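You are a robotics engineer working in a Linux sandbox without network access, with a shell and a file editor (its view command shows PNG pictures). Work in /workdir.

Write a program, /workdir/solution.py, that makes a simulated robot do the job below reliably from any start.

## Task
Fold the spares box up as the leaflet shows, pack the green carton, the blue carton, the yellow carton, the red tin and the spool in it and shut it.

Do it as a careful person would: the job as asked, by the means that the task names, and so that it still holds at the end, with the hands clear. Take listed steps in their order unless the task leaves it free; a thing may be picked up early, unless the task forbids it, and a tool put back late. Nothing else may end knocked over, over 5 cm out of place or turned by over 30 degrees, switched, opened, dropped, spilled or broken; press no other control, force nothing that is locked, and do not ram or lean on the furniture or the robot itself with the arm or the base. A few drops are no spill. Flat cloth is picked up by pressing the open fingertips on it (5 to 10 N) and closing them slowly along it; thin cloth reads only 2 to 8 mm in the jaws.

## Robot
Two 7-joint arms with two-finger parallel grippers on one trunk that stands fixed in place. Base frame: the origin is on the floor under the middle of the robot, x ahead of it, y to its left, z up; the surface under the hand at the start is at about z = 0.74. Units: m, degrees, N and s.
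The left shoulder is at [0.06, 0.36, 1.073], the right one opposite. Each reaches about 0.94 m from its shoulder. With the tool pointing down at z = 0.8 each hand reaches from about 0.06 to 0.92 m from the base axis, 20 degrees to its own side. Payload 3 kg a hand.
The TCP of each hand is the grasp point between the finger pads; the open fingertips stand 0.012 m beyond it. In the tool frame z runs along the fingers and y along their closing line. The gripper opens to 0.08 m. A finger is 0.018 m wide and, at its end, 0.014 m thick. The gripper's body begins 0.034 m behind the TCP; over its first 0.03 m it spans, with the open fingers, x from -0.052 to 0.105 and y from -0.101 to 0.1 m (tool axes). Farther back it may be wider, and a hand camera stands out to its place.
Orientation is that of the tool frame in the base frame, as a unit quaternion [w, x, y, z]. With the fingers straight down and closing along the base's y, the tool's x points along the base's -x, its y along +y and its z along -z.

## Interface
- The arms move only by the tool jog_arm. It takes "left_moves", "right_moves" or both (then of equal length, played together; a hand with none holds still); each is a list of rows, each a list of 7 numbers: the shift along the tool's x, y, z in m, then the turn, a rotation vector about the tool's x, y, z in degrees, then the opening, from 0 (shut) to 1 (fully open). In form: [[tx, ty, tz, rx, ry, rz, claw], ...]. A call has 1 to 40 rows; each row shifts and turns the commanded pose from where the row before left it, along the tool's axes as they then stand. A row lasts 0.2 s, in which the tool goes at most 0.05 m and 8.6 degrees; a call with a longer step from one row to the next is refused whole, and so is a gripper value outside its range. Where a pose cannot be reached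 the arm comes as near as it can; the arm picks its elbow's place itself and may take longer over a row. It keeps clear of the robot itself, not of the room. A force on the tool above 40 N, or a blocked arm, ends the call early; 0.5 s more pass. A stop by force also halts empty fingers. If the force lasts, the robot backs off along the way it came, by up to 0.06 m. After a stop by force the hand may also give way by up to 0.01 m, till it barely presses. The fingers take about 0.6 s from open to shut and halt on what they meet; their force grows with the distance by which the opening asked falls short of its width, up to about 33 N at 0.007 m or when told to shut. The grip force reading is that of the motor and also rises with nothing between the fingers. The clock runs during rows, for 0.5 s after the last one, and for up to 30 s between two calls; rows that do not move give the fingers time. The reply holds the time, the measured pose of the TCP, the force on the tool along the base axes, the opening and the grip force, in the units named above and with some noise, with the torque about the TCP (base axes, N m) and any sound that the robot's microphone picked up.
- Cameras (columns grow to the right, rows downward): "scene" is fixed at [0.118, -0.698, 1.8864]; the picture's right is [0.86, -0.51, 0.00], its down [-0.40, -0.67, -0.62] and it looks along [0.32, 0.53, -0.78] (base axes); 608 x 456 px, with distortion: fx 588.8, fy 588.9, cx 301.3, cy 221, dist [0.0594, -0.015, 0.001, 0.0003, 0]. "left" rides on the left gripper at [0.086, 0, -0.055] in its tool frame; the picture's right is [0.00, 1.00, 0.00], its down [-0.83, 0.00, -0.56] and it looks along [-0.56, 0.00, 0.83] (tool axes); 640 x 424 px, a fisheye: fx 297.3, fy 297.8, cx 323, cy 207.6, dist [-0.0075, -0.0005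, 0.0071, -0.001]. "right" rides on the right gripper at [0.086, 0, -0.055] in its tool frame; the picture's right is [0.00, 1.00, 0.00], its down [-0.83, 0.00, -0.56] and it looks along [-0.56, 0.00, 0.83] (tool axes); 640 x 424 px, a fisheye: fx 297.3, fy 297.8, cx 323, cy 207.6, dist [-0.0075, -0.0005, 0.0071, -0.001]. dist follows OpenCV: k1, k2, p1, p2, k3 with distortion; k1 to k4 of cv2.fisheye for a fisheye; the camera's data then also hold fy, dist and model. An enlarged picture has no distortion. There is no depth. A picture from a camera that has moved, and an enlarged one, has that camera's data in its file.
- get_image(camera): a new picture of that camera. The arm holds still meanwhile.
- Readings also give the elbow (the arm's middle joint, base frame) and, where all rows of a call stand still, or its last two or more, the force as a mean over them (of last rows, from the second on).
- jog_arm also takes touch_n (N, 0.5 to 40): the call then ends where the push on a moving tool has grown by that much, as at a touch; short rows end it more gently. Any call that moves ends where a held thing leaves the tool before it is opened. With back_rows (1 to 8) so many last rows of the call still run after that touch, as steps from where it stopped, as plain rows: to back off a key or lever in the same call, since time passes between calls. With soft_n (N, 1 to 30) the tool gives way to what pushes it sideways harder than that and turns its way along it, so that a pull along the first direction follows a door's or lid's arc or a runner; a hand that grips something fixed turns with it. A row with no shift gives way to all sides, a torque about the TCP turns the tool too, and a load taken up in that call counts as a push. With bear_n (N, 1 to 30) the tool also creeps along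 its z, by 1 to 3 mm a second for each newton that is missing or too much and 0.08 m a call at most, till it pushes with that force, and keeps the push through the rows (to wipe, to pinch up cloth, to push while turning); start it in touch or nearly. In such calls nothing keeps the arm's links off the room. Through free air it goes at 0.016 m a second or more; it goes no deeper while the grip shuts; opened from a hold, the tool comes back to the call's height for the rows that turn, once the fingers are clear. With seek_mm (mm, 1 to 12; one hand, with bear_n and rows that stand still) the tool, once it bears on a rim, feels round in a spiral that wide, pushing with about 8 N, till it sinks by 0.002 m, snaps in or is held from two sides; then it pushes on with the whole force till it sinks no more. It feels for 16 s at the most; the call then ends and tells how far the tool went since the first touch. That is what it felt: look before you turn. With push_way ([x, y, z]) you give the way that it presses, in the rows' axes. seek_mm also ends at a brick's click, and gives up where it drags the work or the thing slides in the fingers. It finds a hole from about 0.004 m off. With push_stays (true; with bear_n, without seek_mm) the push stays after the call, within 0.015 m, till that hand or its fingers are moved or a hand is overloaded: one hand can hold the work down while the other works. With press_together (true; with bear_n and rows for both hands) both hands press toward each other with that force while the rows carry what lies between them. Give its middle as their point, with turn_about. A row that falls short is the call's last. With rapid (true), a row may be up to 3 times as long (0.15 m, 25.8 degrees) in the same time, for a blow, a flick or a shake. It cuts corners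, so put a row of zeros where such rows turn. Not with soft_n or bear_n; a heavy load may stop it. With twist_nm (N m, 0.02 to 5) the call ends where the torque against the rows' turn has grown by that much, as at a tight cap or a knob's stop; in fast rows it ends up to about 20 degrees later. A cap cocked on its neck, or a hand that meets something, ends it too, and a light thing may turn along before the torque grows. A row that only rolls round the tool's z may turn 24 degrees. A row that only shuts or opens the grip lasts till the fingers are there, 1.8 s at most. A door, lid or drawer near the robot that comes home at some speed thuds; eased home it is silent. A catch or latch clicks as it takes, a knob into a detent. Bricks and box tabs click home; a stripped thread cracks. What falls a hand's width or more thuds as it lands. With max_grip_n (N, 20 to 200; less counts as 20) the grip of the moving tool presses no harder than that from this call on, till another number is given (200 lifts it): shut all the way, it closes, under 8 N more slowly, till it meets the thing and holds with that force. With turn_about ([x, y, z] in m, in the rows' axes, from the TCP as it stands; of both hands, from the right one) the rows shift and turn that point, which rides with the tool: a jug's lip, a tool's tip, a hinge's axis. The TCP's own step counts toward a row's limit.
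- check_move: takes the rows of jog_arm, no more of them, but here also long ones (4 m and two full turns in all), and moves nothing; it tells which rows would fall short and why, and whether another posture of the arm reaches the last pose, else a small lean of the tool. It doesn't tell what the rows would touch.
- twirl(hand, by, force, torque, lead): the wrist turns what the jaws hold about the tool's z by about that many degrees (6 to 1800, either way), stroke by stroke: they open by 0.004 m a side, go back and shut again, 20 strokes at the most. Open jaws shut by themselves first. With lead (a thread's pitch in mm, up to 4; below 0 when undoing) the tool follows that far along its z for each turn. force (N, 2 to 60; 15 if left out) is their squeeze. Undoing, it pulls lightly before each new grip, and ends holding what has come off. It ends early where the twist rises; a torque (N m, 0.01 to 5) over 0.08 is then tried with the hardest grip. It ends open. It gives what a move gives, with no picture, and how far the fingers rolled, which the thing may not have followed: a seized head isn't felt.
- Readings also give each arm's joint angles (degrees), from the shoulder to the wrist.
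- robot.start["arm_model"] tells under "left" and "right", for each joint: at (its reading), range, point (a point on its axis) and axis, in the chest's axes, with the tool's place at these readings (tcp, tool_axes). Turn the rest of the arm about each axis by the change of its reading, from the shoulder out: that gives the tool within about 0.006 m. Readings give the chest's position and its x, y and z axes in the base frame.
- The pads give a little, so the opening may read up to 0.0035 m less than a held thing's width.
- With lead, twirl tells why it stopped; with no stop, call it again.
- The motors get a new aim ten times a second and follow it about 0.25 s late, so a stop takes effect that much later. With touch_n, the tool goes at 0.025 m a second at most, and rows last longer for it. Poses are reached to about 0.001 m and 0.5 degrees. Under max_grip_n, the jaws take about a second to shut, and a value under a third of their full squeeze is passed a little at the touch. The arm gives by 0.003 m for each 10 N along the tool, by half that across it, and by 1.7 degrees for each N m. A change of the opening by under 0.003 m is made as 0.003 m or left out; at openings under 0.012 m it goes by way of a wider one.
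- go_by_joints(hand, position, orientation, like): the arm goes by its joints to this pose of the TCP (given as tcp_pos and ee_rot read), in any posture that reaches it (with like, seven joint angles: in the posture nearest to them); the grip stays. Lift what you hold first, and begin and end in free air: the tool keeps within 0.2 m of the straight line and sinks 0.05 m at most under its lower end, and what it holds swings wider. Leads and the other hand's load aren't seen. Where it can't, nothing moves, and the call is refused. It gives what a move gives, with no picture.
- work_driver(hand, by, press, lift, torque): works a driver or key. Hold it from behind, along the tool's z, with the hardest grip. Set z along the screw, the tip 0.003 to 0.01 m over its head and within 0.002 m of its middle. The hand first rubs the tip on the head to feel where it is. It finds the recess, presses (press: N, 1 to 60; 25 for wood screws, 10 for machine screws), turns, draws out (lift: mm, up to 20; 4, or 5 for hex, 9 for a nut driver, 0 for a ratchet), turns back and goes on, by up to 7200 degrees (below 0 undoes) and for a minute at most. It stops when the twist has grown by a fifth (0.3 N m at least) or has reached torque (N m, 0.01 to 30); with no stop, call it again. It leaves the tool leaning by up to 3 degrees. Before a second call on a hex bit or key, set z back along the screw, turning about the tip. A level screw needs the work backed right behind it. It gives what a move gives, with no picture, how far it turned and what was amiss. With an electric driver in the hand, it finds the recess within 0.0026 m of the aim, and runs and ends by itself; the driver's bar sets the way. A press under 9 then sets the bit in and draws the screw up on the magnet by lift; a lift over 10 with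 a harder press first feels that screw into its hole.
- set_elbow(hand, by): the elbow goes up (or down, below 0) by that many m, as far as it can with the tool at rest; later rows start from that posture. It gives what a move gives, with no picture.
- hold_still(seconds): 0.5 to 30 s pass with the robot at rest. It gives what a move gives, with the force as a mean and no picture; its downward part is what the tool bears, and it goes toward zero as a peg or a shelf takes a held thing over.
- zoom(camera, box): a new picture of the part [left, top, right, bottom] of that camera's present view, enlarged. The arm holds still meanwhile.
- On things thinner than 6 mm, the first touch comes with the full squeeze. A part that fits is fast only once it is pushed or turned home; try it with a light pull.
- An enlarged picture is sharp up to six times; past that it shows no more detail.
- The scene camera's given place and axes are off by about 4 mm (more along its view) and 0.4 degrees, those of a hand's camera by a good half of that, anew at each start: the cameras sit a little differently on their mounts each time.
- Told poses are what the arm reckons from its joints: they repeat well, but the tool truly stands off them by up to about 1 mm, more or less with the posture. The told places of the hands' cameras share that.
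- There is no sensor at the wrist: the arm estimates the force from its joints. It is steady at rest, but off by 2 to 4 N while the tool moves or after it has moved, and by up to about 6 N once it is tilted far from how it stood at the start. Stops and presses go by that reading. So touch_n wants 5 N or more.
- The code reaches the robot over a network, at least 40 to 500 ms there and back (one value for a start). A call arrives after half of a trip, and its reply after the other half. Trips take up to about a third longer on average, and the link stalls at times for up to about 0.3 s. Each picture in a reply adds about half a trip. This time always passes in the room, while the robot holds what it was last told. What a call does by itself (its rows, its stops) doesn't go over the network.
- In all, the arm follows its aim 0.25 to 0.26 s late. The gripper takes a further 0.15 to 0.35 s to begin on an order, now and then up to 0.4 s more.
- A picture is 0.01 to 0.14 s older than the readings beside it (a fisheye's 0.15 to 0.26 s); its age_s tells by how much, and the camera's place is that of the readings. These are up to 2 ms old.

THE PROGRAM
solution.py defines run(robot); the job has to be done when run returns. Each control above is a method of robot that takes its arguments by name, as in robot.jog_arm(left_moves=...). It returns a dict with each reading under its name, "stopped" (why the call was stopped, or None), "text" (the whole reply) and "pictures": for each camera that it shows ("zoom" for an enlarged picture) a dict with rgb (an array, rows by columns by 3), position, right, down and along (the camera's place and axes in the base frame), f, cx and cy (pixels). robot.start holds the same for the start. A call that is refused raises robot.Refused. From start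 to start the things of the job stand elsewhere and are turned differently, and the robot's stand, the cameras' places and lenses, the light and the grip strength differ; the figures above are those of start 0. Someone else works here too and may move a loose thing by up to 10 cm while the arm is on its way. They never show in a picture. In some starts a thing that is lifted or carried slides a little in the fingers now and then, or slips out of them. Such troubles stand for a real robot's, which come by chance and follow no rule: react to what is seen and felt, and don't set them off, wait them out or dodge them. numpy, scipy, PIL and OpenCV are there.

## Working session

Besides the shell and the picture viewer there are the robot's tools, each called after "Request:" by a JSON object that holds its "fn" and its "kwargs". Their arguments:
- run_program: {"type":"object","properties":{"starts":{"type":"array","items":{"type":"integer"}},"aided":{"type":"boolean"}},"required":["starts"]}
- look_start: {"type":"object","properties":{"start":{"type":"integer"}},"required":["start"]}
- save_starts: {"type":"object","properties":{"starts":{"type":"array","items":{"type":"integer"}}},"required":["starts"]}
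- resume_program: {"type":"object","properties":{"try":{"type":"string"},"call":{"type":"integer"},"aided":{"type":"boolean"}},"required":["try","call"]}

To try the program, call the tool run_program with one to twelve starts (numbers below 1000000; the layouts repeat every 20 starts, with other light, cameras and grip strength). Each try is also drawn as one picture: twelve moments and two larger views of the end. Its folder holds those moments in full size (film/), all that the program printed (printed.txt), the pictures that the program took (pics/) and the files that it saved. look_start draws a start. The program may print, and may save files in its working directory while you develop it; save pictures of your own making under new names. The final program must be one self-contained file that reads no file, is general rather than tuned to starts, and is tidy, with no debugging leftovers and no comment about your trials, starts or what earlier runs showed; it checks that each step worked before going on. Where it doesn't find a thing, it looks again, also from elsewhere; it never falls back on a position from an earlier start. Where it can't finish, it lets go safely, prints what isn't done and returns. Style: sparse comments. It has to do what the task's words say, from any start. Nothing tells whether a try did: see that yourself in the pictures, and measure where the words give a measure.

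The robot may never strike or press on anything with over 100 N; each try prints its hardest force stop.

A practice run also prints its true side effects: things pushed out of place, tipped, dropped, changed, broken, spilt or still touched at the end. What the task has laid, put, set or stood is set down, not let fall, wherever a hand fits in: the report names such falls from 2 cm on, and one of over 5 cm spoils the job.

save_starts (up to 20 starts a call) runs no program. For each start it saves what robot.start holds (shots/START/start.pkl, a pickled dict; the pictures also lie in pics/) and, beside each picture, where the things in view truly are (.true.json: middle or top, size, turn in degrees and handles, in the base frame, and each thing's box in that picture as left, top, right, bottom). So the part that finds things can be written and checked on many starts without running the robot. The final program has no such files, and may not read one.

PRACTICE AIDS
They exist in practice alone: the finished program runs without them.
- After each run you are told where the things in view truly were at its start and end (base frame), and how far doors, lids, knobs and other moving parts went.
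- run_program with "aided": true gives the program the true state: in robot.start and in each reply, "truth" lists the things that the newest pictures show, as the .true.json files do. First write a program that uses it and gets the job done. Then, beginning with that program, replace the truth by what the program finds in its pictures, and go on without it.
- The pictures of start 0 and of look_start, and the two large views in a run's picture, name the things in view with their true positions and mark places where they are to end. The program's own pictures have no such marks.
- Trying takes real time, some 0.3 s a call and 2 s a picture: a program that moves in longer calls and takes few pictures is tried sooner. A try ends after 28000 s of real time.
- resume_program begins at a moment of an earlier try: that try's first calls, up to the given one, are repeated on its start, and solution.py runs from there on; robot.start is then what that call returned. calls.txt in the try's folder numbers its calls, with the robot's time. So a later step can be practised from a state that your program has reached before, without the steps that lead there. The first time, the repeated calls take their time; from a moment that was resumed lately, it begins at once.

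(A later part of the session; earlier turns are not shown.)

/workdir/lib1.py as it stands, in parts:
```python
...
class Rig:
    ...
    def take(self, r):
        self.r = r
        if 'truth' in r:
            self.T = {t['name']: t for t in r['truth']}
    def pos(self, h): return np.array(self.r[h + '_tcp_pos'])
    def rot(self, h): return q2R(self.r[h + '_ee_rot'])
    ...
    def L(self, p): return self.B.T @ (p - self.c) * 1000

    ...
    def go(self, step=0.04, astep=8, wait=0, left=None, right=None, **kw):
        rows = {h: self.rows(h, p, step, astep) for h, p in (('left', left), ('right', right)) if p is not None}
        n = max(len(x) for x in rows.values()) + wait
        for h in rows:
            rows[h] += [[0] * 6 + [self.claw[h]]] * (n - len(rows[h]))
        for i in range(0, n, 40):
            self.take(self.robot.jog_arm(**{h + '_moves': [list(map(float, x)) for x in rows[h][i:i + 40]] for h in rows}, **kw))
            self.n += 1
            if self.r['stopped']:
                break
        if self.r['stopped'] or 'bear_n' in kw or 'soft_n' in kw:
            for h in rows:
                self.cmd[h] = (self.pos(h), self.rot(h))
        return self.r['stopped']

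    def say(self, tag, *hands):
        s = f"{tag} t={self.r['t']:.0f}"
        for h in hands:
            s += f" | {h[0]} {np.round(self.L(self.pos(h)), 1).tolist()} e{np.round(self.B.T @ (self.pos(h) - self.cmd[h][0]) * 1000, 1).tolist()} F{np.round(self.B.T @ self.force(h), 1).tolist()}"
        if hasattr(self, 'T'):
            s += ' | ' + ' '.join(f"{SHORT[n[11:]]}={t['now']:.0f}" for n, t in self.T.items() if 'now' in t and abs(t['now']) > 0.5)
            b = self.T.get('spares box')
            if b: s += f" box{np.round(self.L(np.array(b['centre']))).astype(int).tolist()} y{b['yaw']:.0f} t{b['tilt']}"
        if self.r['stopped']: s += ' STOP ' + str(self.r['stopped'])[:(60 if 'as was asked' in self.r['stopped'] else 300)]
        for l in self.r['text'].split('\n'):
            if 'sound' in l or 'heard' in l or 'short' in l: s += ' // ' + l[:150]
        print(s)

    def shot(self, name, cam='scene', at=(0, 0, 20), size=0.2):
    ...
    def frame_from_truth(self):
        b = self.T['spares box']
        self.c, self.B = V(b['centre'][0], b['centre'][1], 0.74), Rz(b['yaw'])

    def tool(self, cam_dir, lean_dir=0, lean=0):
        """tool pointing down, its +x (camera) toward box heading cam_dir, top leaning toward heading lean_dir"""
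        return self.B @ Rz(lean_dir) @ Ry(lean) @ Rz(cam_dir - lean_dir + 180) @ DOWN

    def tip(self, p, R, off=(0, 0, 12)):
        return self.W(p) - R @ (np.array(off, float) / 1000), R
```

Request:
{"fn": "run_program", "kwargs": {"starts": [8], "aided": true}}

```text
start 8: the program ran to its end; ended at 23 s after 16 calls; force stops 0; side effects: none; picture: runs/009_start8/film.png
truly, at the start (base frame, m): spares box middle [0.547, 0.023, 0.741], turned -160.0 degrees; green carton middle [0.585, 0.343, 0.757], turned -111.0 degrees; spares box inside top [0.547, 0.021, 0.743], turned -160.0 degrees; blue carton middle [0.51, 0.372, 0.757], turned -111.0 degrees; yellow carton middle [0.44, 0.4, 0.756], turned -111.0 degrees; red tin middle [0.521, -0.39, 0.755], turned 104.0 degrees; spool middle [0.618, -0.365, 0.756], turned 104.0 degrees; grey spares tray middle [0.515, 0.371, 0.747], turned -111.0 degrees; spares box inner wall middle [0.5, 0.155, 0.741], turned to -0.0 degrees (shut 90.0, open 0.0); spares box wall top middle [0.508, 0.132, 0.741], turned to -0.0 degrees (shut 90.0, open 0.0); spares box lid flap middle [0.633, -0.22, 0.741], turned to 0.0 degrees (shut 90.0, open 0.0); spares box front wall middle [0.516, 0.108, 0.741], turned to -0.0 degrees (shut 90.0, open 0.0); spares box lid middle [0.606, -0.143, 0.741], turned to -0.0 degrees (shut 90.0, open 0.0); spares box right front ear middle [0.409, 0.073, 0.741], turned to -0.0 degrees (shut 90.0, open 0.0); spares box right lid wing middle [0.51, -0.18, 0.741], turned to 0.0 degrees (shut 90.0, open 0.0); spares box left front ear middle [0.622, 0.148, 0.741], turned to -0.0 degrees (shut 90.0, open 0.0)
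truly, at the end (base frame, m): spares box middle [0.547, 0.023, 0.741], turned -160.0 degrees; green carton middle [0.585, 0.343, 0.757], turned -111.0 degrees; spares box inside top [0.547, 0.021, 0.743], turned -160.0 degrees; blue carton middle [0.51, 0.372, 0.757], turned -111.0 degrees; yellow carton middle [0.44, 0.4, 0.756], turned -111.0 degrees; red tin middle [0.521, -0.39, 0.755], turned 104.0 degrees; spool middle [0.618, -0.365, 0.756], turned 104.0 degrees; spares box right side middle [0.44, -0.015, 0.741], turned to 0.0 degrees (shut 90.0, open 0.0); spares box back wall middle [0.577, -0.063, 0.741], turned to -0.0 degrees (shut 90.0, open 0.0); spares box right back ear middle [0.471, -0.1, 0.741], turned to 0.0 degrees (shut 90.0, open 0.0); spares box right front ear middle [0.409, 0.073, 0.741], turned to -0.0 degrees (shut 90.0, open 0.0); spares box left back ear middle [0.683, -0.024, 0.741], turned to 0.0 degrees (shut 90.0, open 0.0); spares box lid middle [0.606, -0.143, 0.741], turned to -0.0 degrees (shut 90.0, open 0.0); spares box left side middle [0.654, 0.061, 0.741], turned to 0.0 degrees (shut 90.0, open 0.0); spares box left lid wing middle [0.704, -0.111, 0.741], turned to 0.0 degrees (shut 90.0, open 0.0); spares box front wall middle [0.516, 0.108, 0.741], turned to -0.0 degrees (shut 90.0, open 0.0)
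truly, parts that move: spares box inner wall turns from 90 (shut) to 0 (open) degrees: -0 at the start, -0 to -0 on the way, -0 at the end; spares box wall top turns from 90 (shut) to 0 (open) degrees: -0 at the start, -0 to -0 on the way, -0 at the end; spares box lid flap turns from 90 (shut) to 0 (open) degrees: 0 at the start, 0 to 0 on the way, 0 at the end; spares box front wall turns from 90 (shut) to 0 (open) degrees: -0 at the start, -0 to -0 on the way, -0 at the end; spares box lid turns from 90 (shut) to 0 (open) degrees: -0 at the start, -0 to -0 on the way, -0 at the end; spares box right front ear turns from 90 (shut) to 0 (open) degrees: -0 at the start, -0 to -0 on the way, -0 at the end; spares box right lid wing turns from 90 (shut) to 0 (open) degrees: 0 at the start, 0 to 0 on the way, 0 at the end; spares box left front ear turns from 90 (shut) to 0 (open) degrees: -0 at the start, -0 to -0 on the way, -0 at the end
L touch t=5 | l [151.8, -1.4, 17.4] e[1.8, -1.4, 9.4] F[0.9, 0.5, 0.2] | r [-12.2, 67.7, 66.7] e[7.8, 30.8, 40.0] F[0.6, 0.6, 0.5] |  box[0, 0, 1] y-160 t0
up t=7 | l [152.1, -1.0, 26.4] e[2.1, -1.0, 8.4] F[1.2, 1.1, -1.1] | r [-11.1, 67.9, 48.0] e[8.9, 31.0, 40.3] F[-1.3, 0.7, 0.9] |  box[0, 0, 1] y-160 t0
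in t=9 | l [152.1, -1.0, 26.4] e[9.1, -1.0, 8.4] F[1.2, 1.2, -1.0] | r [-11.1, 67.9, 48.0] e[8.9, 31.0, 40.3] F[-1.3, 0.7, 1.0] |  box[0, 0, 1] y-160 t0
in t=10 | l [152.1, -1.0, 26.4] e[11.1, -1.0, 8.4] F[1.2, 1.2, -1.0] | r [-11.1, 67.9, 48.0] e[8.9, 31.0, 40.3] F[-1.3, 0.7, 0.9] |  box[0, 0, 1] y-160 t0
in t=12 | l [152.1, -1.0, 26.4] e[13.1, -1.0, 8.4] F[1.2, 1.2, -1.0] | r [-11.1, 67.9, 48.0] e[8.9, 31.0, 40.3] F[-1.4, 0.7, 1.0] |  box[0, 0, 1] y-160 t0
in t=13 | l [152.1, -1.0, 26.4] e[15.1, -1.0, 8.4] F[1.2, 1.2, -1.0] | r [-11.1, 67.9, 48.0] e[8.9, 31.0, 40.3] F[-1.4, 0.7, 0.9] |  box[0, 0, 1] y-160 t0
arc3 t=14 | l [152.1, -1.0, 26.4] e[15.2, -1.0, 6.2] F[1.2, 1.3, -1.0] | r [-11.1, 67.9, 48.0] e[8.9, 31.0, 40.3] F[-1.4, 0.7, 0.9] |  box[0, 0, 1] y-160 t0
arc6 t=16 | l [152.1, -1.0, 26.4] e[15.4, -1.0, 4.0] F[1.2, 1.3, -1.0] | r [-11.1, 67.9, 48.0] e[8.9, 31.0, 40.3] F[-1.4, 0.6, 1.0] |  box[0, 0, 1] y-160 t0
arc10 t=17 | l [152.1, -1.0, 26.4] e[15.8, -1.0, 1.1] F[1.2, 1.3, -1.0] | r [-11.1, 67.9, 48.0] e[8.9, 31.0, 40.3] F[-1.3, 0.6, 1.0] |  box[0, 0, 1] y-160 t0
arc15 t=18 | l [152.1, -1.0, 26.4] e[16.6, -1.0, -2.5] F[1.2, 1.3, -1.0] | r [-11.1, 67.9, 48.0] e[8.9, 31.0, 40.3] F[-1.4, 0.6, 0.9] |  box[0, 0, 1] y-160 t0
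arc20 t=20 | l [152.1, -1.0, 26.4] e[17.7, -1.0, -6.0] F[1.2, 1.3, -1.0] | r [-11.1, 67.9, 48.0] e[8.9, 31.0, 40.3] F[-1.4, 0.6, 0.9] |  box[0, 0, 1] y-160 t0
arc30 t=21 | l [152.1, -1.0, 26.4] e[20.8, -1.0, -12.6] F[1.2, 1.2, -1.0] | r [-11.1, 67.9, 48.0] e[8.9, 31.0, 40.3] F[-1.3, 0.6, 0.9] |  box[0, 0, 1] y-160 t0
arc45 t=23 | l [152.1, -1.0, 26.4] e[27.4, -1.0, -21.3] F[1.2, 1.2, -1.0] | r [-11.1, 67.9, 48.0] e[8.9, 31.0, 40.3] F[-1.3, 0.6, 0.9] |  box[0, 0, 1] y-160 t0
end t=23 |  box[0, 0, 1] y-160 t0
```

```bash
cd /workdir; python3 - <<'EOF'
s=open('lib1.py').read()
s=s.replace("""            if 'sound' in l or 'heard' in l or 'short' in l: s += ' // ' + l[:150]""",
"""            if not l.startswith(('t:', 'left_', 'right_', 'chest', 'left joints', 'right joints', 'stopped in')) and 'times; it has' not in l: s += ' // ' + l[:260]""")
open('lib1.py','w').write(s)
EOF
cat lib1.py > solution.py; cat >> solution.py <<'EOF'
def run(robot):
    g = Rig(robot); g.frame_from_truth()
    RH = g.tool(90, 90, 25)
    RL = g.tool(0, -90, 0)
    o = (-9, 0, 12)
    g.go(right=[(*g.tip((-20, 40, 12), RH, (9, 0, 12)), 0)], left=[(*g.tip((180, -20, 150), RL, o), 0), g.tip((141, 0, 6), RL, o)], wait=1); g.say('first', 'left', 'right')
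    g.cmd = {h: (g.pos(h), g.rot(h)) for h in g.cmd}
    RH = g.tool(180, 150, 25)
    RH = g.tool(180, 180, 20)
    g.go(right=[g.tip((-50, 30, 40), RH, (9, 0, 12))], left=[g.tip((141, 0, 30), RL, o)], wait=2); g.say('second', 'left', 'right')
    g.cmd = {h: (g.pos(h), g.rot(h)) for h in g.cmd}
    g.go(right=[g.tip((-50, 30, 12), RH, (9, 0, 12))], left=[g.tip((141, 0, 6), RL, o)], wait=1); g.say('third', 'left', 'right')
    g.go(left=[g.tip((141, 0, -4), RL, o)], touch_n=5, step=0.002); g.say('L touch', 'left', 'right')
    z0 = g.L(g.pos('left'))[2] - 12 + 0.6
    g.go(left=[g.tip((141, 0, z0), RL, o)], right=[g.tip((-50, 30, -7), RH, (9, 0, 12))], step=0.004, wait=3); g.say('up', 'left', 'right')
    for x in (134, 131, 128):
        g.go(left=[g.tip((x, 0, z0), RL, o)], wait=2, step=0.002); g.say('in', 'left', 'right')
    g.shot('s0')
    for a in (3, 6, 10, 15, 20, 30, 45):
        t = np.radians(a)
        g.go(left=[g.tip((86 + 42 * np.cos(t), 0, z0 + 42 * np.sin(t)), RL, o)], wait=2, step=0.003); g.say(f'arc{a}', 'left', 'right')
    g.shot('s1'); g.say('end')
EOF
```

```text
(no output)
```

Request:
{"fn": "run_program", "kwargs": {"starts": [8], "aided": true}}

```text
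start 8: the program ran to its end; ended at 27 s after 17 calls; force stops 0; side effects: spares is still touched; picture: runs/010_start8/film.png
truly, at the start (base frame, m): spares box middle [0.547, 0.023, 0.741], turned -160.0 degrees; green carton middle [0.585, 0.343, 0.757], turned -111.0 degrees; spares box inside top [0.547, 0.021, 0.743], turned -160.0 degrees; blue carton middle [0.51, 0.372, 0.757], turned -111.0 degrees; yellow carton middle [0.44, 0.4, 0.756], turned -111.0 degrees; red tin middle [0.521, -0.39, 0.755], turned 104.0 degrees; spool middle [0.618, -0.365, 0.756], turned 104.0 degrees; grey spares tray middle [0.515, 0.371, 0.747], turned -111.0 degrees; spares box inner wall middle [0.5, 0.155, 0.741], turned to -0.0 degrees (shut 90.0, open 0.0); spares box wall top middle [0.508, 0.132, 0.741], turned to -0.0 degrees (shut 90.0, open 0.0); spares box lid flap middle [0.633, -0.22, 0.741], turned to 0.0 degrees (shut 90.0, open 0.0); spares box front wall middle [0.516, 0.108, 0.741], turned to -0.0 degrees (shut 90.0, open 0.0); spares box lid middle [0.606, -0.143, 0.741], turned to -0.0 degrees (shut 90.0, open 0.0); spares box right front ear middle [0.409, 0.073, 0.741], turned to -0.0 degrees (shut 90.0, open 0.0); spares box right lid wing middle [0.51, -0.18, 0.741], turned to 0.0 degrees (shut 90.0, open 0.0); spares box left front ear middle [0.622, 0.148, 0.741], turned to -0.0 degrees (shut 90.0, open 0.0)
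truly, at the end (base frame, m): spares box middle [0.551, 0.025, 0.741], turned -161.0 degrees; green carton middle [0.585, 0.343, 0.757], turned -111.0 degrees; spares box inside top [0.551, 0.024, 0.743], turned -161.0 degrees; blue carton middle [0.51, 0.372, 0.757], turned -111.0 degrees; yellow carton middle [0.44, 0.4, 0.756], turned -111.0 degrees; red tin middle [0.521, -0.39, 0.755], turned 104.0 degrees; spool middle [0.618, -0.365, 0.756], turned 104.0 degrees; spares box right side middle [0.444, -0.012, 0.742], turned to 0.0 degrees (shut 90.0, open 0.0); spares box left side middle [0.657, 0.063, 0.741], turned to 0.1 degrees (shut 90.0, open 0.0); spares box back wall middle [0.581, -0.06, 0.741], turned to 0.1 degrees (shut 90.0, open 0.0); spares box left back ear middle [0.687, -0.022, 0.742], turned to 0.1 degrees (shut 90.0, open 0.0); spares box right back ear middle [0.474, -0.097, 0.742], turned to 0.1 degrees (shut 90.0, open 0.0); spares box right front ear middle [0.413, 0.075, 0.742], turned to -0.0 degrees (shut 90.0, open 0.0); spares box front wall middle [0.521, 0.111, 0.742], turned to -0.0 degrees (shut 90.0, open 0.0); spares box left front ear middle [0.626, 0.15, 0.742], turned to -0.0 degrees (shut 90.0, open 0.0); spares box wall top middle [0.512, 0.134, 0.742], turned to -0.0 degrees (shut 90.0, open 0.0)
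truly, parts that move: spares box inner wall turns from 90 (shut) to 0 (open) degrees: -0 at the start, -0 to -0 on the way, -0 at the end; spares box wall top turns from 90 (shut) to 0 (open) degrees: -0 at the start, -0 to -0 on the way, -0 at the end; spares box lid flap turns from 90 (shut) to 0 (open) degrees: 0 at the start, 0 to 0 on the way, 0 at the end; spares box front wall turns from 90 (shut) to 0 (open) degrees: -0 at the start, -0 to -0 on the way, -0 at the end; spares box lid turns from 90 (shut) to 0 (open) degrees: -0 at the start, -0 to -0 on the way, -0 at the end; spares box right front ear turns from 90 (shut) to 0 (open) degrees: -0 at the start, -0 to -0 on the way, -0 at the end; spares box right lid wing turns from 90 (shut) to 0 (open) degrees: 0 at the start, 0 to 0 on the way, 0 at the end; spares box left front ear turns from 90 (shut) to 0 (open) degrees: -0 at the start, -0 to -0 on the way, -0 at the end
0 // left hand out of reach, approached as far as the arm can: row 12 (row 12: the arm would meet the other arm; short by 0.009 m and 0.0 degrees)
second t=7 | l [149.7, -1.0, 42.0] e[-0.3, -1.0, 0.0] F[0.9, 1.0, -0.6] | r [-45.8, 29.1, 55.0] e[-0.2, -0.9, 0.6] F[-1.7, 2.0, -1.9] |  box[0, 0, 1] y-160 t0
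third t=8 | l [150.0, 0.4, 17.7] e[-0.0, 0.4, -0.3] F[-0.4, 0.9, -0.6] | r [-45.5, 30.4, 26.1] e[0.1, 0.4, -0.3] F[-2.1, 0.8, -2.2] |  box[0, 0, 1] y-160 t0
L touch t=10 | l [150.5, 0.7, 13.2] e[0.0, 0.0, 0.0] F[-0.7, 0.5, 0.7] | r [-45.6, 30.2, 26.4] e[0.0, 0.2, 0.0] F[-3.1, 0.9, -2.3] |  box[0, 0, 1] y-160 t0 STOP stopped in row 5 (left hand): the force on the tool changed 
up t=12 | l [149.9, -0.4, 14.4] e[-0.1, -0.4, 0.6] F[-2.0, 1.4, 1.0] | r [-46.5, 30.1, 17.9] e[-0.9, 0.1, 10.5] F[7.1, 2.6, 22.3] |  box[-1, -1, 1] y-160 t0
in t=14 | l [143.1, -0.1, 13.9] e[0.1, -0.1, 0.1] F[0.5, 0.7, -0.4] | r [-46.7, 30.1, 17.9] e[-1.1, 0.1, 10.5] F[7.3, 2.6, 22.6] |  box[-1, -1, 1] y-160 t0
in t=15 | l [141.9, -0.6, 13.7] e[1.9, -0.6, -0.1] F[4.3, 0.1, -0.2] | r [-47.7, 29.9, 18.1] e[-2.1, -0.1, 10.7] F[4.1, 1.9, 21.8] |  box[-2, 0, 1] y-160 t0
in t=16 | l [140.7, -0.1, 13.7] e[3.7, -0.1, -0.1] F[9.3, -1.3, 0.8] | r [-49.0, 29.9, 18.2] e[-3.4, -0.1, 10.8] F[-0.2, 1.2, 21.0] |  box[-4, -1, 1] y-160 t0
arc3 t=18 | l [140.2, -0.5, 15.3] e[3.2, -0.5, -0.7] F[8.1, 0.4, -1.2] | r [-49.4, 29.9, 18.2] e[-3.7, -0.1, 10.8] F[-1.2, 0.9, 20.5] | Rs=2 box[-4, -1, 1] y-160 t0
arc6 t=19 | l [140.0, -0.3, 17.0] e[3.3, -0.3, -1.2] F[7.6, 0.3, -1.3] | r [-49.4, 29.9, 18.2] e[-3.8, -0.1, 10.8] F[-1.5, 0.8, 20.5] | Rs=4 box[-4, -1, 1] y-160 t0
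arc10 t=20 | l [139.7, -0.5, 19.8] e[3.3, -0.5, -1.3] F[8.7, -0.1, -0.6] | r [-49.5, 29.8, 18.2] e[-3.8, -0.2, 10.8] F[-1.7, 0.7, 20.4] | Rs=7 box[-4, -1, 1] y-160 t0
arc15 t=22 | l [138.8, -0.9, 23.2] e[3.2, -0.9, -1.5] F[10.1, 0.2, 0.2] | r [-49.8, 29.7, 18.0] e[-4.2, -0.3, 10.6] F[-2.3, 0.4, 20.2] | Rs=10 box[-4, -1, 1] y-161 t0
arc20 t=23 | l [134.7, -0.2, 27.9] e[0.2, -0.2, -0.3] F[1.4, 0.2, -0.5] | r [-49.8, 29.7, 18.0] e[-4.2, -0.3, 10.6] F[-2.1, 0.5, 20.3] |  box[-4, -1, 1] y-161 t0
arc30 t=25 | l [131.5, -0.4, 34.1] e[0.1, -0.4, -0.7] F[0.4, 0.2, -1.3] | r [-49.8, 29.7, 18.0] e[-4.2, -0.3, 10.6] F[-2.0, 0.5, 20.4] |  box[-4, -1, 1] y-161 t0
arc45 t=27 | l [124.8, -0.1, 43.9] e[0.1, -0.1, 0.4] F[0.7, -0.2, -1.4] | r [-49.8, 29.7, 18.0] e[-4.2, -0.3, 10.6] F[-2.5, 0.6, 20.1] |  box[-4, -1, 1] y-161 t0
end t=27 |  box[-4, -1, 1] y-161 t0
```

```bash
cd /workdir; cat lib1.py > solution.py; cat >> solution.py <<'EOF'
def run(robot):
    g = Rig(robot); g.frame_from_truth()
    RH = g.tool(180, 180, 25)
    hp = (-65, 30)
    g.go(right=[(*g.tip((*hp, 12), RH, (9, 0, 12)), 0)], left=[(*g.tip((180, -20, 150), g.tool(0)), 0)], wait=1)
    g.go(right=[g.tip((*hp, -8), RH, (9, 0, 12))], step=0.004, wait=2)
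    g.shot('s0')
    def attempt(name, RL, o, claw, push, step, top=30):
        b = g.L(np.array(g.T['spares box']['centre']))[0]
        g.go(left=[(*g.tip((b + 160, 0, 60), RL, o), claw), g.tip((b + 140, 0, 6), RL, o)], wait=2)
        g.go(left=[g.tip((b + 140, 0, -1.5), RL, o)], step=0.003, wait=2); g.say('down', 'left')
        z0 = -1.5 + (g.pos('left') - g.cmd['left'][0])[2] * 1000 + 0.3
        g.go(left=[g.tip((b + 140, 0, z0), RL, o), g.tip((b + 133.3 - push, 0, z0), RL, o)], step=0.003, wait=1); g.say('in', 'left', 'right')
        g.go(left=[g.tip((b + 91.3 - push + 42 * np.cos(t), 0, z0 + 42 * np.sin(t)), RL, o) for t in np.radians(np.arange(step, top + .1, step))]); g.say(name, 'left', 'right')
        g.shot(name)
        g.go(left=[g.tip((b + 160, 0, 25), RL, o)], wait=3); g.say('rel')
    attempt('fast', g.tool(0), (-9, 0, 12), 0, 7, 10)
    attempt('hard', g.tool(0), (-9, 0, 12), 0, 12, 5)
    attempt('pad', g.tool(-90, 0, 2), (0, -40, 12), 1, 7, 5, 20) if (g.B.T @ g.tool(-90))[0, 1] < 0 else attempt('pad', g.tool(-90, 0, 2), (0, 40, 12), 1, 7, 5, 20)
EOF
```

```text
(no output)
```

Request:
{"fn": "run_program", "kwargs": {"starts": [8], "aided": true}}

```text
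start 8: the program ran to its end; ended at 36 s after 21 calls; force stops 0; side effects: none; picture: runs/011_start8/film.png
truly, at the start (base frame, m): spares box middle [0.547, 0.023, 0.741], turned -160.0 degrees; green carton middle [0.585, 0.343, 0.757], turned -111.0 degrees; spares box inside top [0.547, 0.021, 0.743], turned -160.0 degrees; blue carton middle [0.51, 0.372, 0.757], turned -111.0 degrees; yellow carton middle [0.44, 0.4, 0.756], turned -111.0 degrees; red tin middle [0.521, -0.39, 0.755], turned 104.0 degrees; spool middle [0.618, -0.365, 0.756], turned 104.0 degrees; grey spares tray middle [0.515, 0.371, 0.747], turned -111.0 degrees; spares box inner wall middle [0.5, 0.155, 0.741], turned to -0.0 degrees (shut 90.0, open 0.0); spares box wall top middle [0.508, 0.132, 0.741], turned to -0.0 degrees (shut 90.0, open 0.0); spares box lid flap middle [0.633, -0.22, 0.741], turned to 0.0 degrees (shut 90.0, open 0.0); spares box front wall middle [0.516, 0.108, 0.741], turned to -0.0 degrees (shut 90.0, open 0.0); spares box lid middle [0.606, -0.143, 0.741], turned to -0.0 degrees (shut 90.0, open 0.0); spares box right front ear middle [0.409, 0.073, 0.741], turned to -0.0 degrees (shut 90.0, open 0.0); spares box right lid wing middle [0.51, -0.18, 0.741], turned to 0.0 degrees (shut 90.0, open 0.0); spares box left front ear middle [0.622, 0.148, 0.741], turned to -0.0 degrees (shut 90.0, open 0.0)
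truly, at the end (base frame, m): spares box middle [0.57, 0.028, 0.742], turned -162.0 degrees; green carton middle [0.585, 0.343, 0.757], turned -111.0 degrees; spares box inside top [0.571, 0.026, 0.743], turned -162.0 degrees; blue carton middle [0.51, 0.372, 0.757], turned -111.0 degrees; yellow carton middle [0.44, 0.4, 0.756], turned -111.0 degrees; red tin middle [0.521, -0.39, 0.755], turned 104.0 degrees; spool middle [0.618, -0.365, 0.756], turned 104.0 degrees; spares box right side middle [0.463, -0.007, 0.742], turned to -0.0 degrees (shut 90.0, open 0.0); spares box right back ear middle [0.491, -0.093, 0.742], turned to 0.0 degrees (shut 90.0, open 0.0); spares box right front ear middle [0.434, 0.081, 0.742], turned to 0.0 degrees (shut 90.0, open 0.0); spares box back wall middle [0.598, -0.059, 0.742], turned to -0.0 degrees (shut 90.0, open 0.0); spares box lid middle [0.625, -0.14, 0.742], turned to 0.0 degrees (shut 90.0, open 0.0); spares box right lid wing middle [0.528, -0.174, 0.742], turned to 0.0 degrees (shut 90.0, open 0.0); spares box left back ear middle [0.706, -0.023, 0.742], turned to 0.0 degrees (shut 90.0, open 0.0); spares box left lid wing middle [0.724, -0.111, 0.741], turned to 0.0 degrees (shut 90.0, open 0.0); spares box lid flap middle [0.65, -0.217, 0.742], turned to -0.0 degrees (shut 90.0, open 0.0)
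truly, parts that move: spares box inner wall turns from 90 (shut) to 0 (open) degrees: -0 at the start, -0 to -0 on the way, -0 at the end; spares box wall top turns from 90 (shut) to 0 (open) degrees: -0 at the start, -0 to -0 on the way, -0 at the end; spares box lid flap turns from 90 (shut) to 0 (open) degrees: 0 at the start, 0 to 0 on the way, -0 at the end; spares box front wall turns from 90 (shut) to 0 (open) degrees: -0 at the start, -0 to -0 on the way, 0 at the end; spares box lid turns from 90 (shut) to 0 (open) degrees: -0 at the start, -0 to -0 on the way, 0 at the end; spares box right front ear turns from 90 (shut) to 0 (open) degrees: -0 at the start, -0 to -0 on the way, 0 at the end; spares box right lid wing turns from 90 (shut) to 0 (open) degrees: 0 at the start, 0 to 0 on the way, 0 at the end; spares box left front ear turns from 90 (shut) to 0 (open) degrees: -0 at the start, -0 to -0 on the way, -0 at the end
down t=8 | l [149.2, 0.3, 13.1] e[0.2, 0.3, 2.6] F[2.4, -1.8, 5.2] |  box[0, 0, 1] y-160 t0
in t=10 | l [134.9, 0.3, 13.4] e[-0.4, 0.3, 0.0] F[0.7, -0.1, -0.2] | r [-22.6, 121.9, 143.7] e[39.3, 91.9, 137.0] F[-0.6, 1.1, -2.2] |  box[-9, 1, 2] y-161 t0
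fast t=11 | l [129.8, 0.2, 34.3] e[0.1, 0.2, -0.1] F[0.4, -0.8, -1.1] | r [-22.5, 121.8, 143.7] e[39.4, 91.8, 137.0] F[-0.7, 1.0, -2.3] |  box[-9, 1, 2] y-161 t0
rel t=13 |  box[-9, 1, 2] y-161 t0
down t=16 | l [140.1, 0.7, 13.0] e[0.2, 0.7, 2.5] F[1.6, -1.9, 4.8] |  box[-9, 1, 2] y-161 t0
in t=18 | l [120.9, 0.7, 13.2] e[-0.2, 0.7, -0.1] F[0.0, 1.5, 0.5] | r [-22.2, 121.8, 144.0] e[39.7, 91.8, 137.3] F[-1.9, 1.3, -1.9] |  box[-23, 3, 2] y-162 t0
hard t=20 | l [116.0, 0.2, 34.5] e[0.4, 0.2, 0.2] F[0.7, 0.2, -0.4] | r [-22.2, 121.8, 144.0] e[39.7, 91.8, 137.3] F[-1.8, 1.4, -2.1] |  box[-23, 3, 2] y-162 t0
rel t=22 |  box[-23, 3, 2] y-162 t0
down t=26 | l [112.6, 0.5, 57.1] e[35.5, 0.5, 45.2] F[0.2, 0.4, -0.6] |  box[-23, 3, 2] y-162 t0
in t=33 | l [112.3, 0.3, 70.8] e[48.9, 0.3, 13.4] F[0.3, 0.8, -0.5] | r [-22.2, 121.8, 144.0] e[39.7, 91.8, 137.3] F[-2.1, 1.0, -3.7] |  box[-23, 3, 2] y-162 t0
pad t=34 | l [112.3, 0.3, 70.8] e[51.4, 0.3, -1.0] F[0.3, 0.8, -0.5] | r [-22.2, 121.8, 144.0] e[39.7, 91.8, 137.3] F[-2.2, 0.8, -3.6] |  box[-23, 3, 2] y-162 t0 // left hand out of reach, approached as far as the arm can: row 1 (row 1: the arm would meet the other arm; short by 0.004 m and 0.0 degrees)
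rel t=36 |  box[-23, 3, 2] y-162 t0
```

```bash
cd /workdir; python3 - <<'EOF'
s=open('lib1.py').read()
s=s.replace("""            if self.r['stopped']:
                break
        if self.r['stopped'] or""","""            if 'out of reach' in self.r['text']:
                raise RuntimeError([l for l in self.r['text'].split('\\n') if 'reach' in l or 'joint angles' in l])
            if self.r['stopped']:
                break
        if self.r['stopped'] or""")
open('lib1.py','w').write(s)
EOF
cat lib1.py > solution.py; cat >> solution.py <<'EOF'
def run(robot):
    g = Rig(robot); g.frame_from_truth()
    RH = g.tool(180, 180, 25)
    RH = g.tool(0, 180, 25)
    hp = (-65, -10); oh = (-9, 0, 12)
    g.go(left=[(*g.tip((*hp, 12), RH, oh), 0)], right=[(*g.tip((160, 10, 80), g.tool(0)), 0)], wait=1)
    g.go(left=[g.tip((*hp, -8), RH, oh)], step=0.004, wait=2)
    g.shot('s0')
    def attempt(name, RL, o, claw, push, step, top=30):
        b = g.L(np.array(g.T['spares box']['centre']))[0]
        g.go(right=[(*g.tip((b + 160, 0, 40), RL, o), claw), g.tip((b + 140, 0, 6), RL, o)], wait=2)
        g.go(right=[g.tip((b + 140, 0, -1.5), RL, o)], step=0.003, wait=2); g.say('down', 'right')
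        z0 = -1.5 + (g.pos('right') - g.cmd['right'][0])[2] * 1000 + 0.1
        g.go(right=[g.tip((b + 140, 0, z0), RL, o), g.tip((b + 133.3 - push, 0, z0), RL, o)], step=0.003, wait=1); g.say('in', 'left', 'right')
        g.go(right=[g.tip((b + 91.3 - push + 42 * np.cos(t), 0, z0 + 42 * np.sin(t)), RL, o) for t in np.radians(np.arange(step, top + .1, step))]); g.say(name, 'left', 'right')
        g.shot(name)
        g.go(right=[g.tip((b + 160, 0, 25), RL, o)], wait=3); g.say('rel')
    attempt('fast', g.tool(0), (-9, 0, 12), 0, 7, 10)
    attempt('hard', g.tool(0), (-9, 0, 12), 0, 12, 5)
    attempt('pad', g.tool(90, 0, 2), (0, np.sign((g.B.T @ g.tool(90))[0, 1]) * 40, 12), 1, 7, 5, 20)
EOF
```

```text
(no output)
```

Request:
{"fn": "run_program", "kwargs": {"starts": [8], "aided": true}}

```text
start 8: the program ran to its end; ended at 31 s after 21 calls; force stops 1, the hardest at 40 N; side effects: spares is still touched; picture: runs/012_start8/film.png
truly, at the start (base frame, m): spares box middle [0.547, 0.023, 0.741], turned -160.0 degrees; green carton middle [0.585, 0.343, 0.757], turned -111.0 degrees; spares box inside top [0.547, 0.021, 0.743], turned -160.0 degrees; blue carton middle [0.51, 0.372, 0.757], turned -111.0 degrees; yellow carton middle [0.44, 0.4, 0.756], turned -111.0 degrees; red tin middle [0.521, -0.39, 0.755], turned 104.0 degrees; spool middle [0.618, -0.365, 0.756], turned 104.0 degrees; grey spares tray middle [0.515, 0.371, 0.747], turned -111.0 degrees; spares box inner wall middle [0.5, 0.155, 0.741], turned to -0.0 degrees (shut 90.0, open 0.0); spares box wall top middle [0.508, 0.132, 0.741], turned to -0.0 degrees (shut 90.0, open 0.0); spares box lid flap middle [0.633, -0.22, 0.741], turned to 0.0 degrees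 (shut 90.0, open 0.0); spares box front wall middle [0.516, 0.108, 0.741], turned to -0.0 degrees (shut 90.0, open 0.0); spares box lid middle [0.606, -0.143, 0.741], turned to -0.0 degrees (shut 90.0, open 0.0); spares box right front ear middle [0.409, 0.073, 0.741], turned to -0.0 degrees (shut 90.0, open 0.0); spares box right lid wing middle [0.51, -0.18, 0.741], turned to 0.0 degrees (shut 90.0, open 0.0); spares box left front ear middle [0.622, 0.148, 0.741], turned to -0.0 degrees (shut 90.0, open 0.0)
truly, at the end (base frame, m): spares box middle [0.563, 0.026, 0.741], turned -161.0 degrees; green carton middle [0.585, 0.343, 0.757], turned -111.0 degrees; spares box inside top [0.564, 0.024, 0.743], turned -161.0 degrees; blue carton middle [0.51, 0.372, 0.757], turned -111.0 degrees; yellow carton middle [0.44, 0.4, 0.756], turned -111.0 degrees; red tin middle [0.521, -0.39, 0.755], turned 104.0 degrees; spool middle [0.618, -0.365, 0.756], turned 104.0 degrees; spares box right side middle [0.457, -0.012, 0.744], turned to 6.7 degrees (shut 90.0, open 0.0); spares box left side middle [0.67, 0.063, 0.742], turned to 0.2 degrees (shut 90.0, open 0.0); spares box front wall middle [0.533, 0.111, 0.742], turned to 0.1 degrees (shut 90.0, open 0.0); spares box right back ear middle [0.487, -0.097, 0.744], turned to 0.0 degrees (shut 90.0, open 0.0); spares box right front ear middle [0.426, 0.076, 0.744], turned to -0.0 degrees (shut 90.0, open 0.0); spares box left front ear middle [0.639, 0.151, 0.742], turned to 0.2 degrees (shut 90.0, open 0.0); spares box back wall middle [0.593, -0.06, 0.741], turned to -0.0 degrees (shut 90.0, open 0.0); spares box wall top middle [0.525, 0.135, 0.742], turned to -0.0 degrees (shut 90.0, open 0.0); spares box left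 back ear middle [0.7, -0.022, 0.742], turned to 0.1 degrees (shut 90.0, open 0.0)
truly, parts that move: spares box inner wall turns from 90 (shut) to 0 (open) degrees: -0 at the start, -0 to -0 on the way, -0 at the end; spares box wall top turns from 90 (shut) to 0 (open) degrees: -0 at the start, -0 to -0 on the way, -0 at the end; spares box lid flap turns from 90 (shut) to 0 (open) degrees: 0 at the start, 0 to 0 on the way, 0 at the end; spares box front wall turns from 90 (shut) to 0 (open) degrees: -0 at the start, -0 to 0.1 on the way, 0.1 at the end; spares box lid turns from 90 (shut) to 0 (open) degrees: -0 at the start, -0 to -0 on the way, -0 at the end; spares box right front ear turns from 90 (shut) to 0 (open) degrees: -0 at the start, -0 to -0 on the way, -0 at the end; spares box right lid wing turns from 90 (shut) to 0 (open) degrees: 0 at the start, 0 to 0 on the way, 0 at the end; spares box left front ear turns from 90 (shut) to 0 (open) degrees: -0 at the start, -0 to 0.2 on the way, 0.2 at the end
down t=8 | r [148.6, -0.0, 13.0] e[0.2, -0.0, 2.5] F[2.4, 1.2, 6.7] |  box[-1, 1, 1] y-160 t0
in t=10 | l [-65.0, -8.2, 18.5] e[-3.1, 1.8, 11.8] F[2.6, -3.6, 22.1] | r [139.7, 0.5, 13.2] e[5.0, 0.5, 0.1] F[9.8, 3.1, 2.0] |  box[-2, 2, 1] y-161 t0
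fast t=11 | l [-66.9, -8.1, 18.5] e[-5.0, 1.9, 11.8] F[-1.4, -1.6, 19.4] | r [134.2, 0.8, 32.3] e[5.1, 0.8, -1.8] F[9.6, 1.8, -2.8] | Rs=24 box[-5, 2, 1] y-161 t0
rel t=13 | Rs=5 box[-5, 2, 1] y-161 t0
down t=16 | r [144.6, 0.8, 13.2] e[0.3, 0.8, 2.7] F[1.0, 2.1, 7.4] | Rs=5 box[-5, 2, 1] y-161 t0
in t=18 | l [-69.2, -8.0, 18.5] e[-7.3, 2.0, 11.8] F[-7.5, 1.4, 17.9] | r [134.1, 0.4, 13.3] e[8.5, 0.4, 0.0] F[23.8, 1.8, 6.1] | Rs=4 box[-8, 2, 1] y-161 t0
hard t=19 | l [-70.1, -7.4, 19.1] e[-8.1, 2.6, 12.4] F[-0.3, 1.7, -0.4] | r [133.2, 0.9, 13.3] e[0.0, 0.0, 0.0] F[-0.7, 1.2, -1.8] | Rs=7 box[-11, 2, 1] y-160 t0 STOP stopped in row 2 (left hand): the force on the tool passed its limit at 40 N (the readings are from after the stop); the commanded pose is now the measured one // stops so far: 1, the hardest at 40 N
rel t=21 | Rs=7 box[-12, 2, 1] y-160 t0 // stops so far: 1, the hardest at 40 N
down t=26 | r [88.4, -0.5, 14.9] e[-0.1, -0.5, 3.0] F[1.9, 2.3, 7.5] | Rs=7 box[-12, 2, 1] y-160 t0 // stops so far: 1, the hardest at 40 N
in t=28 | l [-75.1, -9.6, 19.8] e[-13.2, 0.4, 13.1] F[-11.0, 1.4, -1.6] | r [80.7, -1.4, 15.5] e[5.9, -1.4, 0.5] F[20.6, 2.1, 6.4] | Rs=7 box[-13, 2, 2] y-161 t0 // stops so far: 1, the hardest at 40 N
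pad t=30 | l [-76.6, -8.8, 24.4] e[-14.7, 1.2, 17.7] F[-12.4, 2.2, 7.1] | r [78.5, -0.6, 23.1] e[6.3, -0.6, -6.3] F[12.4, -0.9, -11.8] | Rs=7 box[-16, 3, 2] y-161 t0 // stops so far: 1, the hardest at 40 N
rel t=31 | Rs=7 box[-16, 3, 1] y-161 t0 // stops so far: 1, the hardest at 40 N
```

```bash
cd /workdir; python3 - <<'EOF'
s=open('lib1.py').read()
s=s.replace("""        if self.r['stopped'] or 'bear_n' in kw or 'soft_n' in kw:
            for h in rows:""","""        if self.r['stopped'] or 'bear_n' in kw or 'soft_n' in kw:
            for h in (self.cmd if self.r['stopped'] else rows):""")
s=s.replace("'right joints', 'stopped in'))","'right joints', 'stopped in', 'stops so far'))")
open('lib1.py','w').write(s)
EOF
cat lib1.py > solution.py; cat >> solution.py <<'EOF'
def run(robot):
    g = Rig(robot); g.frame_from_truth()
    RH = g.tool(180, 180, 15)
    hp = (-65, -10); oh = (9, 0, 12)
    g.go(left=[(*g.tip((*hp, 12), RH, oh), 0)], right=[(*g.tip((160, 10, 80), g.tool(0)), 0)], wait=1)
    g.go(left=[g.tip((*hp, -6), RH, oh)], step=0.004, wait=2)
    g.shot('s0', at=(50, 0, 20))
    RL = g.tool(0); o = (-9, 0, 12)
    g.go(right=[g.tip((140, 0, 6), RL, o)], wait=1)
    g.go(right=[g.tip((140, 0, -1.0), RL, o)], step=0.003, wait=2); g.say('down', 'right')
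    z0 = -1.0 + (g.pos('right') - g.cmd['right'][0])[2] * 1000 + 0.3
    g.go(right=[g.tip((140, 0, z0), RL, o), g.tip((126.3, 0, z0), RL, o)], step=0.003, wait=1); g.say('in', 'left', 'right')
    g.go(right=[g.tip((84.3 + 42 * np.cos(t), 0, z0 + 42 * np.sin(t)), RL, o) for t in np.radians([10, 20, 30, 40, 50])]); g.say('lift', 'left', 'right')
    g.go(right=[g.tip((135, 0, 20), RL, o)], wait=3); g.say('rel', 'right')
    for x in (110, 100, 93, 88, 83, 78, 72, 66):
        z = 22 if x > 80 else 20
        g.go(right=[g.tip((x, 0, z), RL, o)], wait=2, step=0.008); g.say(f'push{x}', 'left', 'right')
        g.go(right=[g.tip((x + 25, 0, z), RL, o)], wait=2); g.say('rel')
        if x in (93, 78, 66):
            g.take(robot.hold_still(seconds=10)); g.say('10s')
            g.shot(f'p{x}', at=(50, 0, 20))
    g.take(robot.hold_still(seconds=30)); g.say('30s')
EOF
```

```text
(no output)
```

Request:
{"fn": "run_program", "kwargs": {"starts": [8], "aided": true}}

```text
start 8: the program crashed; ended at 40 s after 19 calls; force stops 0; side effects: spares is still touched; picture: runs/013_start8/film.png
truly, at the start (base frame, m): spares box middle [0.547, 0.023, 0.741], turned -160.0 degrees; green carton middle [0.585, 0.343, 0.757], turned -111.0 degrees; spares box inside top [0.547, 0.021, 0.743], turned -160.0 degrees; blue carton middle [0.51, 0.372, 0.757], turned -111.0 degrees; yellow carton middle [0.44, 0.4, 0.756], turned -111.0 degrees; red tin middle [0.521, -0.39, 0.755], turned 104.0 degrees; spool middle [0.618, -0.365, 0.756], turned 104.0 degrees; grey spares tray middle [0.515, 0.371, 0.747], turned -111.0 degrees; spares box inner wall middle [0.5, 0.155, 0.741], turned to -0.0 degrees (shut 90.0, open 0.0); spares box wall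 top middle [0.508, 0.132, 0.741], turned to -0.0 degrees (shut 90.0, open 0.0); spares box lid flap middle [0.633, -0.22, 0.741], turned to 0.0 degrees (shut 90.0, open 0.0); spares box front wall middle [0.516, 0.108, 0.741], turned to -0.0 degrees (shut 90.0, open 0.0); spares box lid middle [0.606, -0.143, 0.741], turned to -0.0 degrees (shut 90.0, open 0.0); spares box right front ear middle [0.409, 0.073, 0.741], turned to -0.0 degrees (shut 90.0, open 0.0); spares box right lid wing middle [0.51, -0.18, 0.741], turned to 0.0 degrees (shut 90.0, open 0.0); spares box left front ear middle [0.622, 0.148, 0.741], turned to -0.0 degrees (shut 90.0, open 0.0)
truly, at the end (base frame, m): spares box middle [0.552, 0.023, 0.741], turned -161.0 degrees; green carton middle [0.585, 0.343, 0.757], turned -111.0 degrees; spares box inside top [0.553, 0.021, 0.743], turned -161.0 degrees; blue carton middle [0.51, 0.372, 0.757], turned -111.0 degrees; yellow carton middle [0.44, 0.4, 0.756], turned -111.0 degrees; red tin middle [0.521, -0.39, 0.755], turned 104.0 degrees; spool middle [0.618, -0.365, 0.756], turned 104.0 degrees; spares box right side middle [0.446, -0.014, 0.748], turned to 17.2 degrees (shut 90.0, open 0.0); spares box left side middle [0.659, 0.061, 0.742], turned to 1.3 degrees (shut 90.0, open 0.0); spares box right back ear middle [0.477, -0.099, 0.748], turned to 0.1 degrees (shut 90.0, open 0.0); spares box right front ear middle [0.415, 0.073, 0.748], turned to 0.0 degrees (shut 90.0, open 0.0); spares box left front ear middle [0.628, 0.148, 0.742], turned to 0.0 degrees (shut 90.0, open 0.0); spares box front wall middle [0.522, 0.109, 0.742], turned to 0.1 degrees (shut 90.0, open 0.0); spares box left back ear middle [0.688, -0.024, 0.742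], turned to 0.1 degrees (shut 90.0, open 0.0); spares box back wall middle [0.582, -0.063, 0.741], turned to 0.1 degrees (shut 90.0, open 0.0); spares box wall top middle [0.513, 0.132, 0.742], turned to -0.0 degrees (shut 90.0, open 0.0)
truly, parts that move: spares box inner wall turns from 90 (shut) to 0 (open) degrees: -0 at the start, -0 to -0 on the way, -0 at the end; spares box wall top turns from 90 (shut) to 0 (open) degrees: -0 at the start, -0 to -0 on the way, -0 at the end; spares box lid flap turns from 90 (shut) to 0 (open) degrees: 0 at the start, 0 to 0 on the way, 0 at the end; spares box front wall turns from 90 (shut) to 0 (open) degrees: -0 at the start, -0 to 0.1 on the way, 0.1 at the end; spares box lid turns from 90 (shut) to 0 (open) degrees: -0 at the start, -0 to -0 on the way, -0 at the end; spares box right front ear turns from 90 (shut) to 0 (open) degrees: -0 at the start, -0 to -0 on the way, 0 at the end; spares box right lid wing turns from 90 (shut) to 0 (open) degrees: 0 at the start, 0 to 0 on the way, 0 at the end; spares box left front ear turns from 90 (shut) to 0 (open) degrees: -0 at the start, -0 to -0 on the way, 0 at the end
down t=10 | r [149.3, 0.9, 13.1] e[0.3, 0.9, 2.1] F[0.5, 3.2, 5.9] |  box[-1, 1, 1] y-160 t0
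in t=12 | l [-62.6, -7.9, 17.9] e[-3.2, 2.1, 10.0] F[-1.1, -0.9, 15.4] | r [138.9, 0.7, 13.5] e[3.6, 0.7, 0.1] F[9.3, 1.3, 2.6] |  box[-4, 1, 1] y-161 t0
lift t=14 | l [-64.6, -7.7, 17.6] e[-5.2, 2.3, 9.7] F[-5.6, 2.6, 13.0] | r [123.4, 0.7, 45.7] e[3.1, 0.7, 0.1] F[8.6, 2.5, 1.7] | Rs=45 Ls=1 box[-6, 2, 1] y-161 t0
rel t=15 | r [144.4, 1.1, 32.0] e[0.4, 1.1, 0.0] F[-1.7, 0.3, 0.1] | Rs=17 Ls=1 box[-6, 2, 1] y-161 t0
push110 t=17 | l [-64.3, -7.8, 17.6] e[-4.9, 2.2, 9.7] F[-4.3, 2.0, 13.9] | r [119.3, 0.6, 33.6] e[0.3, 0.6, -0.4] F[0.5, 1.8, -1.0] | Rs=17 Ls=1 box[-6, 2, 1] y-161 t0
rel t=18 | Rs=17 Ls=1 box[-5, 2, 1] y-161 t0
push100 t=20 | l [-64.1, -7.8, 17.6] e[-4.7, 2.2, 9.7] F[-3.1, 0.6, 14.6] | r [109.2, 0.8, 34.2] e[0.2, 0.8, 0.2] F[1.0, 0.3, 0.3] | Rs=17 Ls=1 box[-5, 2, 1] y-161 t0
rel t=21 | Rs=17 Ls=1 box[-5, 2, 1] y-161 t0
push93 t=23 | l [-64.3, -7.9, 17.7] e[-4.9, 2.1, 9.8] F[-3.1, 0.5, 14.7] | r [102.5, 0.5, 33.9] e[0.5, 0.5, -0.1] F[1.2, 1.9, -1.0] | Rs=17 Ls=1 box[-5, 2, 1] y-161 t0
rel t=24 | Rs=17 Ls=1 box[-5, 2, 1] y-161 t0
10s t=35 | Rs=17 Ls=1 box[-5, 2, 1] y-161 t0
push88 t=37 | l [-64.0, -7.9, 17.7] e[-4.5, 2.1, 9.8] F[-2.4, 0.2, 14.8] | r [97.4, 1.0, 34.1] e[0.4, 1.0, 0.1] F[0.5, 1.1, -1.1] | Rs=17 Ls=1 box[-5, 2, 1] y-161 t0
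rel t=38 | Rs=17 Ls=1 box[-5, 2, 1] y-161 t0
Traceback (most recent call last):
  File "solution.py", line 139, in run
    g.go(right=[g.tip((x, 0, z), RL, o)], wait=2, step=0.008); g.say(f'push{x}', 'left', 'right')
    ~~~~^^^^^^^^^^^^^^^^^^^^^^^^^^^^^^^^^^^^^^^^^^^^^^^^^^^^^
  File "solution.py", line 80, in go
    raise RuntimeError([l for l in self.r['text'].split('\n') if 'reach' in l or 'joint angles' in l])
RuntimeError: ['left_joint angles: [12.6, 46.5, 16.1, 99.4, -1.8, 45.4, -134.0]', 'right_joint angles: [28.6, 29.6, 11.0, 129.5, -14.6, 22.1, 32.0]', 'right hand out of reach, approached as far as the arm can: row 4 (row 4: the arm would meet the other arm; short by 0.005 m and 0.0 degrees)']
```

```bash
cd /workdir; cat lib1.py > solution.py; cat >> solution.py <<'EOF'
def run(robot):
    g = Rig(robot); g.frame_from_truth()
    RH = g.tool(180, 200, 30)
    hp = (-75, -10); oh = (9, 0, 12)
    g.go(left=[(*g.tip((*hp, 16), RH, oh), 0)], right=[(*g.tip((160, 10, 80), g.tool(0)), 0)], wait=1)
    g.go(left=[g.tip((*hp, -3), RH, oh)], step=0.004, wait=2)
    g.shot('s0', at=(50, 0, 20))
    RL = g.tool(0); o = (-9, 0, 12)
    g.go(right=[g.tip((140, 0, 6), RL, o)], wait=1)
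    g.go(right=[g.tip((140, 0, -1.0), RL, o)], step=0.003, wait=2); g.say('down', 'right')
    z0 = -1.0 + (g.pos('right') - g.cmd['right'][0])[2] * 1000 + 0.3
    g.go(right=[g.tip((140, 0, z0), RL, o), g.tip((125.3, 0, z0), RL, o)], step=0.003, wait=1); g.say('in', 'left', 'right')
    g.go(right=[g.tip((83.3 + 42 * np.cos(t), 0, z0 + 42 * np.sin(t)), RL, o) for t in np.radians([10, 20, 30, 40, 50, 60])]); g.say('lift', 'left', 'right')
    RL = g.tool(0, 20, 25)
    g.go(right=[g.tip((135, 20, 15), RL, o)], wait=3); g.say('rel', 'right')
    for x, z in ((100, 15), (92, 18), (86, 20), (80, 22), (74, 22), (68, 22), (62, 20), (58, 14), (56, 9)):
        g.go(right=[g.tip((x + 20, 20, max(z, 20) if x < 90 else z), RL, o), g.tip((x, 20, z), RL, o)], wait=2, step=0.008); g.say(f'push{x}', 'right')
        g.go(right=[g.tip((x + 15, 20, 22), RL, o), g.tip((x + 40, 20, 18), RL, o)], wait=2); g.say('rel')
        if x in (86, 68):
            g.take(robot.hold_still(seconds=10)); g.say('10s')
            g.shot(f'p{x}', at=(50, 0, 20))
    g.take(robot.hold_still(seconds=30)); g.say('30s')
EOF
```

```text
(no output)
```

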